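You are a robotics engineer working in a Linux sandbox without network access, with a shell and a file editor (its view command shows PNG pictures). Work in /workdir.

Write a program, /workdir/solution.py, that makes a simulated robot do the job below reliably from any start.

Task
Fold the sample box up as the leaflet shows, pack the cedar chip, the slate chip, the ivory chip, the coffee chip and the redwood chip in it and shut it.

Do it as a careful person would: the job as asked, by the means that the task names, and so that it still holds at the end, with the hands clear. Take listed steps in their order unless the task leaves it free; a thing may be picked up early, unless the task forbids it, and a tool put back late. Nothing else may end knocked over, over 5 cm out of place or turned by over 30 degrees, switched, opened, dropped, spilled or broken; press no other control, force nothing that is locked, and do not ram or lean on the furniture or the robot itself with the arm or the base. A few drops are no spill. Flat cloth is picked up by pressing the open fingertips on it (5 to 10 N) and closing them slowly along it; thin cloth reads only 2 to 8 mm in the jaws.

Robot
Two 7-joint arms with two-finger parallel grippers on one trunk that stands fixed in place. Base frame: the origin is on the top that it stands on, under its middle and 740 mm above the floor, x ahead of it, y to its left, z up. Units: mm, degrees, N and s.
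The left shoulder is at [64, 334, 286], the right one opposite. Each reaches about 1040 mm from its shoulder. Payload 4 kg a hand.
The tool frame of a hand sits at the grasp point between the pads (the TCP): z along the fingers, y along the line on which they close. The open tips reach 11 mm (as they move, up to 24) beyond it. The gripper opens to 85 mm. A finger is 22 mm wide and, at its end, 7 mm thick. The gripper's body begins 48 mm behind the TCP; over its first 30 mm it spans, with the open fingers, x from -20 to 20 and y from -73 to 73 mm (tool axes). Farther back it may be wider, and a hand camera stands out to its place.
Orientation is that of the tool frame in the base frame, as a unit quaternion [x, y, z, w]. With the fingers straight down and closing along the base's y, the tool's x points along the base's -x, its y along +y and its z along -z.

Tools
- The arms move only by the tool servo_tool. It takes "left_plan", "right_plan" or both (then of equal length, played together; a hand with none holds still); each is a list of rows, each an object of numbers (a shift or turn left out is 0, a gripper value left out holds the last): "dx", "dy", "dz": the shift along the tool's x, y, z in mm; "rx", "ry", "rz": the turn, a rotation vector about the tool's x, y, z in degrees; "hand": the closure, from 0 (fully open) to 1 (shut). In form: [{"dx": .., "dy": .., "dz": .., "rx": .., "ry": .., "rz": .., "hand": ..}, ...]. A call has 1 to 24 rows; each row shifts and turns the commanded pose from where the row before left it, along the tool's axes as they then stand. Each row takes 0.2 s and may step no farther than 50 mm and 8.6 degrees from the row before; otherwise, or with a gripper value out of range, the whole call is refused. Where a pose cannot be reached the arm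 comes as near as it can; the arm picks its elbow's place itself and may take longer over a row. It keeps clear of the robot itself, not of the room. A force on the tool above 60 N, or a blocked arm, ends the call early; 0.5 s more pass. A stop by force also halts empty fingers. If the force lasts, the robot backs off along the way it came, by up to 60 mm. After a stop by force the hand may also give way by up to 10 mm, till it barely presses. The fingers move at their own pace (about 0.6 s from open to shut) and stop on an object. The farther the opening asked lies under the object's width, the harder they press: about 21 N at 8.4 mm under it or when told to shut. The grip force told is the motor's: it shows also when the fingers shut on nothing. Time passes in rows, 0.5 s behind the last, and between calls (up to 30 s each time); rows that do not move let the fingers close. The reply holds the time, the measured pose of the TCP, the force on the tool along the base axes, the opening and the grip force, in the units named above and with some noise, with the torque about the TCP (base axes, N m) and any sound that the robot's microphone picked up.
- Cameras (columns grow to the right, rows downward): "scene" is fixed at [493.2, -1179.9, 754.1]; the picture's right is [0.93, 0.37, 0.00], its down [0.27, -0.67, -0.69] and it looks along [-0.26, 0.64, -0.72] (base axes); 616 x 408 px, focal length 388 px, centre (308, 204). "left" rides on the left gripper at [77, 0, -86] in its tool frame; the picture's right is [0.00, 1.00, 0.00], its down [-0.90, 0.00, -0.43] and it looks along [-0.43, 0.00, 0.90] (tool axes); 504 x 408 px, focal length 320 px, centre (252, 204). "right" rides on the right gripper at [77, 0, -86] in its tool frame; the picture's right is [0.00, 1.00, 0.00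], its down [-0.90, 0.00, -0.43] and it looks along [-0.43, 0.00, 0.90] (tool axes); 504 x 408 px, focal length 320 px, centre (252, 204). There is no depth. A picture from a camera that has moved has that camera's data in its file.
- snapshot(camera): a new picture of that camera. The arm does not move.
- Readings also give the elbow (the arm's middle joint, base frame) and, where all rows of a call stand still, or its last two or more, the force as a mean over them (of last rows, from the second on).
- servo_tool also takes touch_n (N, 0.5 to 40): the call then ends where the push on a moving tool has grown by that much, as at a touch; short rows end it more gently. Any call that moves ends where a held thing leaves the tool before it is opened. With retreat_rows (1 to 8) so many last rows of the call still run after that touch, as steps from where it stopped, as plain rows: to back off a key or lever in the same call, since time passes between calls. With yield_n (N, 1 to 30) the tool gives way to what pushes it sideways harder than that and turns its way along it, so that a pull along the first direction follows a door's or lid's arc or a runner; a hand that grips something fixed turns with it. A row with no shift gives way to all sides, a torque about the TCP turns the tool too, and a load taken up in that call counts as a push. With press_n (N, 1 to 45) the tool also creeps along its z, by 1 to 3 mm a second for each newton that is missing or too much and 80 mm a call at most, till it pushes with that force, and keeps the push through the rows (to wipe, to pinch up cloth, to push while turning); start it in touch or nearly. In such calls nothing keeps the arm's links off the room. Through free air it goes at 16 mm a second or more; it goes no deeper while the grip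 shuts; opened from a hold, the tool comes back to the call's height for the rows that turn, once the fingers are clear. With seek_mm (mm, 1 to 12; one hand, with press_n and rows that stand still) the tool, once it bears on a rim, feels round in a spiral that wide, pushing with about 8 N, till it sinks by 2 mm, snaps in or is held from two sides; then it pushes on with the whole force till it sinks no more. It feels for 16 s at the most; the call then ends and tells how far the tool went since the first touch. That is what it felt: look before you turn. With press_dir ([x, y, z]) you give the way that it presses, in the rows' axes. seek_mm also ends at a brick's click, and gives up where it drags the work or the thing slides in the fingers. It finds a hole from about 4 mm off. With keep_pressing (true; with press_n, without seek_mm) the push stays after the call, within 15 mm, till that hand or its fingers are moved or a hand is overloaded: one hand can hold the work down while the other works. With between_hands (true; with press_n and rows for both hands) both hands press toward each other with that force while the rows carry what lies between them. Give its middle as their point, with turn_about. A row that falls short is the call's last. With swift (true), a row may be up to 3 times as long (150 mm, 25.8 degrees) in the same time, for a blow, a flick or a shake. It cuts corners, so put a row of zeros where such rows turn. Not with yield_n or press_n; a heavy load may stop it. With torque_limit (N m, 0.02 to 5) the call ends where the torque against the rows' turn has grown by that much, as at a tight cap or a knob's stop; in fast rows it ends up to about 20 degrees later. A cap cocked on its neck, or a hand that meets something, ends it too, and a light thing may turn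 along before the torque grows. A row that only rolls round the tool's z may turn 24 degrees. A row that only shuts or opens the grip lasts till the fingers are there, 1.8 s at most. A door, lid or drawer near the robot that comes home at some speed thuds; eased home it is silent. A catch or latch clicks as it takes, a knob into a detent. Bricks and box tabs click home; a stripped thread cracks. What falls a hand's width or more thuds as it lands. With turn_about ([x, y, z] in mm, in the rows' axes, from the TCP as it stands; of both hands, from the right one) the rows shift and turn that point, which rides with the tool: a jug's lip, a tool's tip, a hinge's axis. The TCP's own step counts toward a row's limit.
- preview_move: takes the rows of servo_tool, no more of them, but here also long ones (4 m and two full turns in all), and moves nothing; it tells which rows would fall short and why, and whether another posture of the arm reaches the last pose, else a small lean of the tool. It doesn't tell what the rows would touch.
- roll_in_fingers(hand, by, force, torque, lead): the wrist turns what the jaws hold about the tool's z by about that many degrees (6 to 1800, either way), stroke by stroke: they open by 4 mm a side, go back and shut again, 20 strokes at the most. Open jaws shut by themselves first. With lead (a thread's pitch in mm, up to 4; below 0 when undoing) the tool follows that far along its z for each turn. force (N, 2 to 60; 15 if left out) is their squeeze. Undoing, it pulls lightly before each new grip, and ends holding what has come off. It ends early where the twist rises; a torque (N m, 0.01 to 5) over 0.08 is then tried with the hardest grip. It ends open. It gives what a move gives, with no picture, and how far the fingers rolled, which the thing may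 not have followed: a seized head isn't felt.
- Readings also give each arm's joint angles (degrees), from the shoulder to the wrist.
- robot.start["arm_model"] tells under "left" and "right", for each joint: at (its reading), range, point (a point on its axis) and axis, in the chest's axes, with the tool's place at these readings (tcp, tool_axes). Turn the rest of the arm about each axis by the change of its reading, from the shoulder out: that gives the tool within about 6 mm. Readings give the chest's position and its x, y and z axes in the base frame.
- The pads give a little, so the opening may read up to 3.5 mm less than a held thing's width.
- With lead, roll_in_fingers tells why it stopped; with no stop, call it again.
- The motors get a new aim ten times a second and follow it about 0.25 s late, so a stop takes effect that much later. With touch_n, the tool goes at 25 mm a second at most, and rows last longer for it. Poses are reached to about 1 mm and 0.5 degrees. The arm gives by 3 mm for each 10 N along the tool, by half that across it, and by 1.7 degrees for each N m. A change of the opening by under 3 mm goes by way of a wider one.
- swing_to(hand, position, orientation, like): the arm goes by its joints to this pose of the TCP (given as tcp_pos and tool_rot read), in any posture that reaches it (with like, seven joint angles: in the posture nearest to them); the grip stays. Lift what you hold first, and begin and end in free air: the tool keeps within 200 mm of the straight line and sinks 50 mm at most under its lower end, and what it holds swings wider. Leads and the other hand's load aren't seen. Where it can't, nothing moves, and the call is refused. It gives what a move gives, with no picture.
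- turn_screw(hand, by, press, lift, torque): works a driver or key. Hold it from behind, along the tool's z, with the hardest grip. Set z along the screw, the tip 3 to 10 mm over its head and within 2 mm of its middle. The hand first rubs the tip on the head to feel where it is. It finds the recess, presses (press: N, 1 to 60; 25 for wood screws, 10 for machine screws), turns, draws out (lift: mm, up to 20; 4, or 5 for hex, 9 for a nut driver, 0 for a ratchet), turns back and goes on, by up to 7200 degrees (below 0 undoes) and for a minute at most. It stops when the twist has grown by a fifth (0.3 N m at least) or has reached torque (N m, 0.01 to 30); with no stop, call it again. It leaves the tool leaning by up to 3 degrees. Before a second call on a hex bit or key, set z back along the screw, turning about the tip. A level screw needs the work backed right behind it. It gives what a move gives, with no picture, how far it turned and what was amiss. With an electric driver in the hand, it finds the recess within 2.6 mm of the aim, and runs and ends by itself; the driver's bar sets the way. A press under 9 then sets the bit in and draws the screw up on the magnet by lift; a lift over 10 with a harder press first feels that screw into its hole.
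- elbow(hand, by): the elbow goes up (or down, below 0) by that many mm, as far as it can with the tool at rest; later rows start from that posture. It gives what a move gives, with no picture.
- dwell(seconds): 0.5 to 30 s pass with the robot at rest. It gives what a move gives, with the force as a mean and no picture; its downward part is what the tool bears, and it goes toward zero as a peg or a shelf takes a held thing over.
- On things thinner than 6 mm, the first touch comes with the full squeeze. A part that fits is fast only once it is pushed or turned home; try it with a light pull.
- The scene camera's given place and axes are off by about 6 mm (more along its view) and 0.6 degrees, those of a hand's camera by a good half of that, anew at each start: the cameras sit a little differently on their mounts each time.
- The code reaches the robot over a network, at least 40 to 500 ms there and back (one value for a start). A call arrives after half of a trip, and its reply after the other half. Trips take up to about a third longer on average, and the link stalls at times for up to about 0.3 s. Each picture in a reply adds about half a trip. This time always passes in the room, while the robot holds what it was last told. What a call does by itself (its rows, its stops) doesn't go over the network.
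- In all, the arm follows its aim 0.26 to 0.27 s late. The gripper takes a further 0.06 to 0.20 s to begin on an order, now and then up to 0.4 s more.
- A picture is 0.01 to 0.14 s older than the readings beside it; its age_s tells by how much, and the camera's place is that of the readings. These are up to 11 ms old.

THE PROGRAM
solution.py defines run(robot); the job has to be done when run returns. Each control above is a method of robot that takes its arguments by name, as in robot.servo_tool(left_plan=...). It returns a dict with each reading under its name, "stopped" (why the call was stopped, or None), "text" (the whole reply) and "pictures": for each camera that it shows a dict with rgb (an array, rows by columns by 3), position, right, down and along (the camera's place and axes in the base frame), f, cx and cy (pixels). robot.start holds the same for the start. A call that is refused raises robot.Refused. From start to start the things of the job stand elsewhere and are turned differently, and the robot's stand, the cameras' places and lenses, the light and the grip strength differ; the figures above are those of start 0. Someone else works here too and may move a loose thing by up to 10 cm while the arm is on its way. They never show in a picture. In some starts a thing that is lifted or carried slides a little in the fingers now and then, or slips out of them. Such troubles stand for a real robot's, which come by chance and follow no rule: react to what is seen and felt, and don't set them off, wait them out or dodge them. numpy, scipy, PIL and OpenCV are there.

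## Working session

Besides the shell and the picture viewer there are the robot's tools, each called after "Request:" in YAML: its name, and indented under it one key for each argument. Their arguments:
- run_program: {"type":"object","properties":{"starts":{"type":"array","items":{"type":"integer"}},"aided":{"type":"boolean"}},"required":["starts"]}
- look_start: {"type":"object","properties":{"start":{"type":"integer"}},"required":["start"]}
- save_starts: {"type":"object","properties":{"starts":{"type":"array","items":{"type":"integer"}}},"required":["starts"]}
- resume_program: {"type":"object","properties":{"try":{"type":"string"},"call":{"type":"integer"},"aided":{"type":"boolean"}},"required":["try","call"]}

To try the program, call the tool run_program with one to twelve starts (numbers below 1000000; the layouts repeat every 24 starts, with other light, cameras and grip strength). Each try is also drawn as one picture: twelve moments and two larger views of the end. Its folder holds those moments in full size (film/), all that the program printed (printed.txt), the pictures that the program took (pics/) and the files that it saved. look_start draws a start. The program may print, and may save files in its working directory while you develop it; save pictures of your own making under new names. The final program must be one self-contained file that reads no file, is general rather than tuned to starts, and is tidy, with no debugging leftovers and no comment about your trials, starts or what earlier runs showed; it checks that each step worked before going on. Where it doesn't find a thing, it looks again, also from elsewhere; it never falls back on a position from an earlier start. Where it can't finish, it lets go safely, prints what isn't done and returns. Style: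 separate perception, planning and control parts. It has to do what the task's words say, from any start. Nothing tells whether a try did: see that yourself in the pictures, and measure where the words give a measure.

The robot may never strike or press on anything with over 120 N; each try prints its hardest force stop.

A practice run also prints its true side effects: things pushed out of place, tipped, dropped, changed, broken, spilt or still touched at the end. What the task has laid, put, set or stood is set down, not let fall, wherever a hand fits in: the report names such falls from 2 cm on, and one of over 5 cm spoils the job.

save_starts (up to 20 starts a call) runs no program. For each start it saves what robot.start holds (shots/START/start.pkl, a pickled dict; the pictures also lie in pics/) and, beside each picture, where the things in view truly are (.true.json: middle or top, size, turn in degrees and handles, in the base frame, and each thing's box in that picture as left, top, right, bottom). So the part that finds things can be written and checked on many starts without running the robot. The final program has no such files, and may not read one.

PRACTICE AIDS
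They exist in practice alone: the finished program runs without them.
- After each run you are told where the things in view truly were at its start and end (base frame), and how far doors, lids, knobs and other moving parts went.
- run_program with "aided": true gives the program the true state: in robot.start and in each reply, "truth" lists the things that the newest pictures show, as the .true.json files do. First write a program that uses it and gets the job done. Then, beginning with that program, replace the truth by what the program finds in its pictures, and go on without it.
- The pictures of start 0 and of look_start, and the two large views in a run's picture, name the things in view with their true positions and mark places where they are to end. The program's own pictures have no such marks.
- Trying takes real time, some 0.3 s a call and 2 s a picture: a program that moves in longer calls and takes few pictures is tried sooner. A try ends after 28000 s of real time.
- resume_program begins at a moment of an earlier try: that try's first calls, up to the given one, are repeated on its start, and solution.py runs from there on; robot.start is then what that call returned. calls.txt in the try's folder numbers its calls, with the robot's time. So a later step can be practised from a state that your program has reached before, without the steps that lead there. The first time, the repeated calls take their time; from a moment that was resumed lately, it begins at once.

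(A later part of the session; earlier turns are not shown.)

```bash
    moving = {member for panel in panels for member in family(panel)}
    return [panel for panel in NET if panel not in moving]


def stylus(box, crease, along, pitch, flip, edgewise=False):
    """Poses of a finger that bears on a panel, by how far out from its crease and how high it touches."""
    at, out, up = box.crease(crease)
    axis = np.cross(up, out)
    axis *= np.sign(axis @ (box.axes[:, 0] + box.axes[:, 1]))
    rot = turn(out, pitch) @ tool_frame(-up, flip * (axis if edgewise else out))
    thick, wide = (11, 7) if edgewise else (7, 11)
    at = at + axis * along + out * thick + up * (wide * abs(sind(pitch)) - CARD / 2)
    return lambda x, z, width=0.0: fingers(at + out * (x + width / 2) + up * z, rot, width)


def on_outside(angle, radius):
    """Where, out from the crease and up from the table, a panel's outer face lies at this radius."""
    return radius * cosd(angle) + CARD / 2 * sind(angle), radius * sind(angle) + CARD / 2 * (1 - cosd(angle))


def holding(shape, spots, states=()):
    """Shut fingers that press the base onto the table at one of the spots; on the lid, they tip the box back first."""
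    def path(box, x, y, azimuth, pitch, flip):
        ahead = heading(box.yaw + azimuth)
        rot = tool_frame(ahead * sind(pitch) - UP * cosd(pitch), flip * np.cross(UP, ahead))
        raised = box.angles["back wall"] * np.array([1, 0.66, 0.33, 0.05]) if y > LID_Y else [0]
        tips = [box.origin + box.axes @ [x, y + (y - END_Y) * (cosd(a) - 1), CARD + (y - END_Y) * sind(a)] for a in raised]
        down = [fingers(tip + UP * (3 + 11 * sind(pitch)), rot) for tip in tips]
        return [lifted(down[0], 66)], down

    variants = [(*spot, azimuth, pitch, flip) for spot in spots for pitch in (0, 12, 24, 33, 42, 50, 58)
                for azimuth in range(0, 360, 20) for flip in FLIPS[:1 + (pitch > 0)]]
    return Part(shape, path, variants, lambda x, y, azimuth, pitch, flip: 0.3 * pitch + 4 * (flip < 0),
                [(state, NET) for state in states or [shape]], lambda x, y, *_: (x, y), keys=2)


def dragging(shape):
    """One finger on the flat blank's balance point."""
    def path(box, azimuth, pitch):
        ahead = heading(box.yaw + azimuth)
        rot = tool_frame(ahead * sind(pitch) - UP * cosd(pitch), np.cross(UP, ahead))
        down = fingers(box.balance_point() * [1, 1, 0] + UP * (CARD + 3 + 11 * sind(pitch)), rot)
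        return [lifted(down, 66)], [down]

    return Part(shape, path, itertools.product(range(0, 360, 30), (0, 15)), lambda azimuth, pitch: pitch, keys=2)


def side_grip(box, side, along, pitch, flip, height=22.0, width=0.0, out=0.0):
    base, _ = box.placement()
    rot = turn(base[:, 0], pitch) @ tool_frame(-base[:, 2], flip * base[:, 0])
    return fingers(box.point([side_sign(side) * (SIDE_X + out), along, height]), rot, width)


def closing_on_side(box, side, *grip):
    """Poses over the side, round it, and shut on it."""
    lean = 32 * cosd(box.angles[side])
    around = side_grip(box, side, *grip, 38.0, lean)
    shut = side_grip(box, side, *grip)
    return [lifted(around, 100 - grip[-1])], [around, side_grip(box, side, *grip, 20.0, 0.6 * lean), shut]


def gripping(shape, side):
    """A hand that takes the box by a side."""
    return Part(shape, lambda box, *grip: closing_on_side(box, side, *grip, 22.0),
                itertools.product((-48, 0, 48), (-24, -12, 0, 12, 24), FLIPS),
                lambda along, pitch, flip: 0.3 * abs(pitch) + 0.08 * abs(along), [(shape, except_for(side))], keys=2)


def raising_side(shape, side):
    """The finger bites the side's edge and lifts it a little, then gets under it and folds it well over."""
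    def path(box, along, pitch, flip):
        pose, start = stylus(box, side, along, pitch, flip, True), np.clip(box.angles[side], 20, 75)
        low = max(WALL * sind(start) - 13, 1)
        under = [pose(WALL * cosd(start) + 12, low)]
        under += [pose(WALL * cosd(a) - 4, WALL * (sind(a) - sind(start)) + low) for a in np.linspace(start, 75, 6)]
        over = [pose(x - 3, z) for x, z in (on_outside(a, 38) for a in (90, 105, 120, 135, 150, 158))]
        return [pose(WALL + 10, 70)], [pose(WALL + 5, 5)], under + over, [pose(-15, 40), pose(10, 55), pose(10, 100)]

    sign = side_sign(side)
    work = Part(shape, path, itertools.product(range(-40, 61, 20), range(-15, 16, 5), FLIPS),
                lambda along, pitch, flip: 0.7 * abs(pitch) + 0.1 * abs(along), [(shape, except_for(side))],
                lambda along, *_: (sign * (SIDE_X + WALL + 5), along))
    spots = itertools.product((0, -20 * sign, -40 * sign), range(-40, 61, 20))
    return Step([work, holding(shape, spots)], [shape.folded({side: 90})],
                together=lambda work, hold: 0.2 * abs(hold[0]) + 3 * abs(hold[1] - work[0]))


def turning_ear(shape, ear):
    """The finger pushes the ear's tip round, well past square."""
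    side, length = NET[ear][0], np.ptp(NET[ear][3][:, 1])
    start = shape.angles[ear] - 25 if shape.angles[ear] > 20 else -55

    def path(box, roll, lean, azimuth):
        rot = turn(heading(box.yaw + azimuth), lean) @ tool_frame(-UP, heading(box.yaw + roll))
        _, out, inward = (unit(v * [1, 1, 0]) for v in box.crease(ear))
        hinge = box.point([side_sign(side) * (SIDE_X + 20), NET[ear][1][1], CARD / 2], side) * [1, 1, 0]

        def pose(a):
            radial, ahead = out * cosd(a) + inward * sind(a), inward * cosd(a) - out * sind(a)
            radius, height = np.interp(a, [40, 90], [length - 2, length - 14]), np.interp(a, [0, 50], [16, 24])
            return fingers(hinge + radial * radius - ahead * 14 + UP * height, rot)

        return [lifted(pose(start), 70)], [pose(a) for a in np.linspace(start, 144, 10)], [pose(119), lifted(pose(104), 70)]

    leans = [(0, 0), *itertools.product((10, 20), range(0, 360, 45))]
    work = Part(shape, path, [(roll, *lean) for roll in range(0, 360, 45) for lean in leans],
                lambda roll, lean, azimuth: lean + 3 * (roll % 90 > 0), [(shape, except_for(side))], keys=6)
    return Step([work, holding(shape, itertools.product((-70, 0, 70), (-40, 0, 40)))],
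                together=lambda work, hold: 0.02 * abs(hold[1]))


TILT = 66.0


def tilting(shape, wall):
    """A hand grips a side and rocks the box onto an end wall, which creases that wall alone."""
    end = np.sign(NET[wall][1][1])

    def path(box, sign, pitch, flip):
        side, grip = SIDES[int(sign > 0)], (end * 55, pitch, flip, 10 + 11 * abs(sind(pitch)))
        rocking = [side_grip(box.folded({wall: a}, wall), side, *grip) for a in np.linspace(0, TILT, 7)[1:]]
        return *closing_on_side(box, side, *grip), rocking

    states = [shape.folded({wall: a}, wall) for a in (TILT / 3, 2 * TILT / 3, TILT)]
    work = Part(shape, path, itertools.product(FLIPS, range(-30, 31, 10), FLIPS),
                lambda sign, pitch, flip: 0.3 * abs(pitch - end * TILT / 2))
    work.plates = [plate for state in states for plate in state.plates()]
    return Step([work], states, [(x, end * y) for x in (-85, 85) for y in (END_Y, 180)])


def rolling(shape):
    """The finger raises the front wall and bends it over; the open fingers then roll the inner wall down inside."""
    def path(box, along, pitch, flip, first_pitch):
        pose, start = stylus(box, "front wall", along, pitch, flip), np.clip(box.angles["front wall"], 22, 60)

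        def behind(a, back=0):
            leaning = stylus(box, "front wall", along, np.interp(a, [start, 80], [first_pitch, pitch]), flip)
            return leaning(99 * cosd(a) + 5 + back, 99 * sind(a) - np.interp(a, [start, 65, 90], [28, 14, 9]))

        up = [behind(start, 12)] + [behind(a) for a in (*np.linspace(start, 65, 5), 75, 85, 92)]
        over = [pose(x - 3.5, z + WALL) for x, z in
                (on_outside(a, np.interp(a, [90, 140], [43, 38])) for a in (105, 120, 135, 150, 165, 178))]
        spread = [pose(-43, 53, width) for width in (8, 16, 24, 32, 40, 48)]
        down = [pose(-43, 45, 48), pose(-43, 37, 43), pose(-43, 28, 39), pose(-41, 20, 36), pose(-38, 14, 33)]
        shut = [pose(-5 - width, 12, width) for width in (27, 21, 15, 9)] + [pose(-10.5, 12)] * 4
        return [lifted(up[0], 80)], up + over + spread, down + shut, [pose(-25.5, 12, 30)] * 3 + [pose(-25.5, 100, 30)]

    variants = itertools.product(range(-75, 76, 25), range(-20, 21, 10), FLIPS, (-25, -12, 0, 12, 25))
    work = Part(shape, path, [v for v in variants if abs(v[1] - v[3]) < 30],
                lambda along, pitch, flip, first: 0.7 * abs(pitch) + 0.3 * abs(first) + 0.1 * abs(along),
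                [(shape, except_for("front wall", "left front ear", "right front ear"))], keys=12)
    states = [shape.folded({"front wall": 90, "wall top": min(a, 90), "inner wall": max(a - 90, 0)}) for a in (30, 60, 90, 135)]
    hold = holding(shape, itertools.product(range(-75, 76, 25), (35, 68)), [shape, *states])
    return Step([work, hold], states[:1], [(-60, -END_Y), (60, -END_Y)], lambda work, hold: 0.4 * abs(hold[0] - work[0]))


def clinching(shape):
    """The fingers squeeze the rolled wall low down, then press on its top so that the tabs go home."""
    def path(box, along, pitch, flip):
        pose = stylus(box, "front wall", along, pitch, flip)
        squeeze = [pose(-10.5 - width / 2, 9, width) for width in (30, 20, 12, 0, 0, 0, 0, 0)]
        return ([pose(-25.5, 90, 30)], squeeze, [pose(-25.5, 9, 30)] * 3 + [pose(-25.5, 70, 30)],
                [pose(-10.5, 70)] * 3 + [pose(-10.5, 55)])

    return Step([Part(shape, path, itertools.product((-30, 0, 30), (-10, 0, 10), FLIPS),
                      lambda along, pitch, flip: 0.7 * abs(pitch) + 0.15 * abs(along))], footing=[(-60, -END_Y), (60, -END_Y)])


def crimping(shape, panel, end):
    """The fingers take a wing or the flap by its edge, rock the lid onto the table and turn the panel up to `end`."""
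    wing, depth = "wing" in panel, 23.0
    length = 40 if wing else 38

    def path(box, skew, flip):
        start = box.angles[panel]

        def pose(a, raised=1.0, askew=0.0, width=0.0, back=0.0):
            state = box.folded({"back wall": 2 + (box.angles["back wall"] - 2) * raised, "lid": box.angles["lid"] * raised})
            at, out, up = state.crease(panel)
            at = at + state.placement("lid")[0][:, 1] * 8 * wing
            radial, normal = out * cosd(a) + up * sind(a), up * cosd(a) - out * sind(a)
            closing = up * cosd(a + askew) - out * sind(a + askew)
            rot = turn(closing, skew) @ tool_frame(-out * cosd(a + askew) - up * sind(a + askew), flip * closing)
            tip = (at + radial * (length - depth / cosd(askew) + 9 * abs(sind(skew)))
                   + normal * CARD / 2 - closing * max(width, CARD) / 2)
            return fingers(tip - rot[:, 2] * back, rot, max(width, CARD))[0], rot, width

        askew = max((45 if wing else 35) - start, 0)
        close = [pose(start, 1, askew, 45, 2)]
        close += [pose(start + askew - m, 1, m, (depth * sind(m) / cosd(m) + CARD) * (m > 0)) for m in np.linspace(askew, 0, 5)]
        close += close[-1:] * 2
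        released = pose(65)
        return ([pose(start, 1, askew, 45, 70)], close, [pose(70, 0.5), pose(90, 0), pose(end, 0)],
                [pose(90, 0), pose(70, 0.3), released] + [opened(released, 35)] * 3
                + [shifted(opened(released, 35), -70 * released[1][:, 2])])

    work = Part(shape, path, itertools.product(range(-30, 31, 15), FLIPS), lambda skew, flip: 0.4 * abs(skew), keys=14)
    return Step([work], [shape.folded({}, "back wall")], [(-70, 235), (70, 235), (0, END_Y)] if wing else [(-80, 150), (80, 150)])


def flattening(shape):
    """One hand holds the lid down on the table while the other folds the flap right over."""
    def path(box, along, pitch, flip):
        pose = stylus(box.folded({}, "back wall"), "lid flap", along, pitch, flip, True)
        over = [pose(x - 1, z) for x, z in (on_outside(a, 30) for a in (75, 90, 105, 120, 135, 150, 163))]
        return [pose(35, 110)], [pose(35, 22)] + over, [pose(-15, 30), pose(10, 40), pose(20, 110)]

    rocked = shape.folded({}, "back wall")
    work = Part(shape, path, itertools.product((-50, 0, 50), range(-20, 21, 10), FLIPS),
                lambda along, pitch, flip: 0.7 * abs(pitch) + 0.04 * abs(along), [(rocked, except_for("lid flap"))],
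                lambda along, *_: (along, 235))
    return Step([work, holding(shape, itertools.product(range(-50, 51, 25), (165, 195, 225)), [rocked])], [rocked],
                together=lambda work, hold: 0.05 * abs(hold[0] - work[0]))


def chip_pose(centre, yaw, pitch, height, width):
    """The pose with the fingertips beside a chip, `height` over its underside when they are shut on it."""
    rot = turn(heading(yaw), pitch) @ tool_frame(-UP, heading(yaw))
    return opened(fingers(centre + UP * (height - CHIP[2] / 2 + 11 * abs(sind(pitch))), rot, CHIP[0]), width)


def slot_place(box, slot):
    return Chip(box.point([*slot[:2], CARD + CHIP[2] * (slot[2] + 0.5)]), box.yaw)


def packing(shape):
    """Only says where the box should stand for packing: where a hand reaches all its slots."""
    def path(box, pitch, yaw):
        return [[chip_pose(slot_place(box, slot).centre, box.yaw + yaw, pitch, height, 53)
                 for slot in SLOTS[:3] for height in (100, 5)]]

    work = Part(shape, path, itertools.product(range(-20, 21, 10), (0, 180)), lambda pitch, yaw: 0.4 * abs(pitch), [(shape, NET)])
    return Step([work], footing=list(itertools.product((-90, 90), (-70, 70))))


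def lid_edge_angle(box):
    edge = box.local(box.point([0, FLAP_Y, 0], "lid"))
    return np.degrees(np.arctan2(edge[2], edge[1] - END_Y))


def creasing_lid(shape):
    """One finger raises the lid and bends it forward while the other hand stands as a stop before the box."""
    def path(box, pitch, flip, lean):
        x, y = box.axes[:, 0], box.axes[:, 1]
        rot, start = turn(x, -lean) @ turn(y, pitch) @ tool_frame(-UP, flip * y), lid_edge_angle(box)

        def pose(out, height):
            return fingers(box.point([0, END_Y + out + 7, height + 11 * abs(sind(pitch))]), rot)

        def behind(a, back=0):
            return pose(212 * cosd(a) + 5 + back, 212 * sind(a) - np.interp(a, [24, 90], [35, 25]))

        over = [pose(out, height + WALL) for out, height in (on_outside(90 + a, 140) for a in (10, 20, 30, 40))]
        return ([lifted(behind(start, 12), 80)], [behind(start, 12)] + [behind(a) for a in np.linspace(start, 90, 5)] + over,
                [over[0], behind(75), behind(55), lifted(behind(50, 12), 70)])

    def stop(box, pitch, lean, flip):
        x, y = box.axes[:, 0], box.axes[:, 1]
        there = fingers(box.point([0, -END_Y - 10.5, 18]), turn(x, lean) @ turn(y, pitch) @ tool_frame(-UP, flip * y))
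        return [shifted(there, 80 * UP - 8 * y)], [shifted(there, -8 * y), there]

    states = [shape.folded({"back wall": a, "lid": b}) for a, b in ((55, 0), (90, 0), (90, 40))]
    work = Part(shape, path, itertools.product(range(-30, 31, 10), FLIPS, (0, 10)),
                lambda pitch, flip, lean: 0.5 * abs(pitch) + 0.3 * lean)
    helper = Part(shape, stop, itertools.product(range(-50, 51, 10), (10, 20, 30), FLIPS),
                  lambda pitch, lean, flip: 0.2 * abs(pitch), [(states[-1], NET)])
    return Step([work, helper], states, list(itertools.product((-85, 85), (-70, 55))))


def tucking(shape):
    """Each hand takes a corner of the lid between its open fingers, so that the wing is held in as the lid comes down."""
    askew, width = 25, 55.0

    def path(box, sign, pitch, flip):
        y, outward = box.axes[:, 1], sign * box.axes[:, 0]

        def on(a, out=0.0, radius=128.0, off=0.0):
            normal, radial = y * cosd(a) + UP * sind(a), UP * cosd(a) - y * sind(a)
            closing = outward * cosd(askew) - normal * sind(askew)
            rot = turn(closing * sign, pitch) @ tool_frame(-UP + closing * closing[2], flip * closing)
            inner = (box.point([0, END_Y, WALL + CARD / 2]) + radial * radius
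                     + normal * (CARD / 2 + 11 * abs(rot[:, 0] @ normal) + off)
                     + outward * (WING_X - 6 - width * cosd(askew) + 11 * abs(rot[:, 0] @ outward) + out))
            return fingers(inner + closing * width / 2, rot, width)

        def behind(a, back=0):
            return shifted(on(0, 35, 163.5), y * (210 * cosd(a) + back) + UP * (210 * sind(a) - 240))

        start = min(lid_edge_angle(box), 90)
        rise = [behind(start, 16)] + [behind(a) for a in np.linspace(start, 90, 3)] + [on(14, 35), on(28, 35)]
        down = [on(28, 18)] + [on(a) for a in (28, 38, 48, 58, 68)]
        return [lifted(rise[0], 80)], rise, down, [on(68, 16), on(68, 16, off=12), lifted(on(68, 16, off=12), 90)]

    parts = [Part(shape, path, itertools.product([sign], range(-30, 31, 10), FLIPS),
                  lambda sign, pitch, flip: 0.3 * abs(pitch), keys=12) for sign in FLIPS]
    return Step(parts, [shape.folded({"back wall": 90, "lid": a}) for a in (10, 45)], list(itertools.product((-85, 85), (-70, 55))))


def pressing(shape):
    """One finger follows the lid down till it lies on the walls."""
    def path(box, roll, lean, azimuth):
        rot = turn(heading(box.yaw + azimuth), lean) @ tool_frame(-UP, heading(box.yaw + roll))
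        poses = [fingers(box.point([0, y, z + 8 * sind(lean)]), rot) for y, z in ((-25, 210), (-10, 140), (-30, 90), (-35, 49))]
        return poses[:1], poses[1:], [lifted(poses[-1], 15), lifted(poses[-1], 150)]

    leans = [(0, 0), *itertools.product((10, 20), range(0, 360, 45))]
    return Step([Part(shape, path, [(roll, *lean) for roll in range(0, 360, 90) for lean in leans],
                      lambda roll, lean, azimuth: 0.5 * lean)], footing=[(0, -60)])
E
cat > dev/lib.py <<'E'
import pickle,json,sys,time,os,glob
for _f in ('a_geom','b_see','c_plan','c_steps'): exec(compile(open(f'/workdir/src/{_f}.py').read(),_f,'exec'))
np.set_printoptions(precision=1,suppress=True,linewidth=200)
def start(k): return pickle.load(open(f'/workdir/shots/{k}/start.pkl','rb'))
def truth(k):
    T={}
    for c in ('scene','left','right'):
        t=json.load(open(f'/workdir/shots/{k}/pics/000_{c}.true.json')); t=t if isinstance(t,list) else t['things']
        T|={o['name']:o for o in t}
    return T
def draw(view,box=None,scale=2,rgb=None):
    im=np.exp(np.dstack([view.colours[...,0]-view.colours[...,2]/2-view.colours[...,1]/2,view.colours[...,0],view.colours[...,0]-view.colours[...,2]/2+view.colours[...,1]/2]))-6
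    im=cv2.resize(np.clip(im,0,255).astype(np.uint8),None,fx=scale,fy=scale,interpolation=cv2.INTER_CUBIC)
    if box is not None:
        e=Edges(box,view)
        for uv,o,ev in zip(e.uv,e.outer,e.evidence()): cv2.circle(im,tuple(((uv*scale-.5)*8).astype(int)),9,((0,255,0) if o else (255,255,0)) if ev>0 else (0,0,255) if o else (255,0,255),-1,cv2.LINE_AA,3)
    return im
E
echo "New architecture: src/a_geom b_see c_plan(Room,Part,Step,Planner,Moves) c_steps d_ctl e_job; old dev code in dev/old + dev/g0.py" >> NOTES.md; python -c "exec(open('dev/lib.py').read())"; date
```

```text
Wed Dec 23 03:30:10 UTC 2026
```

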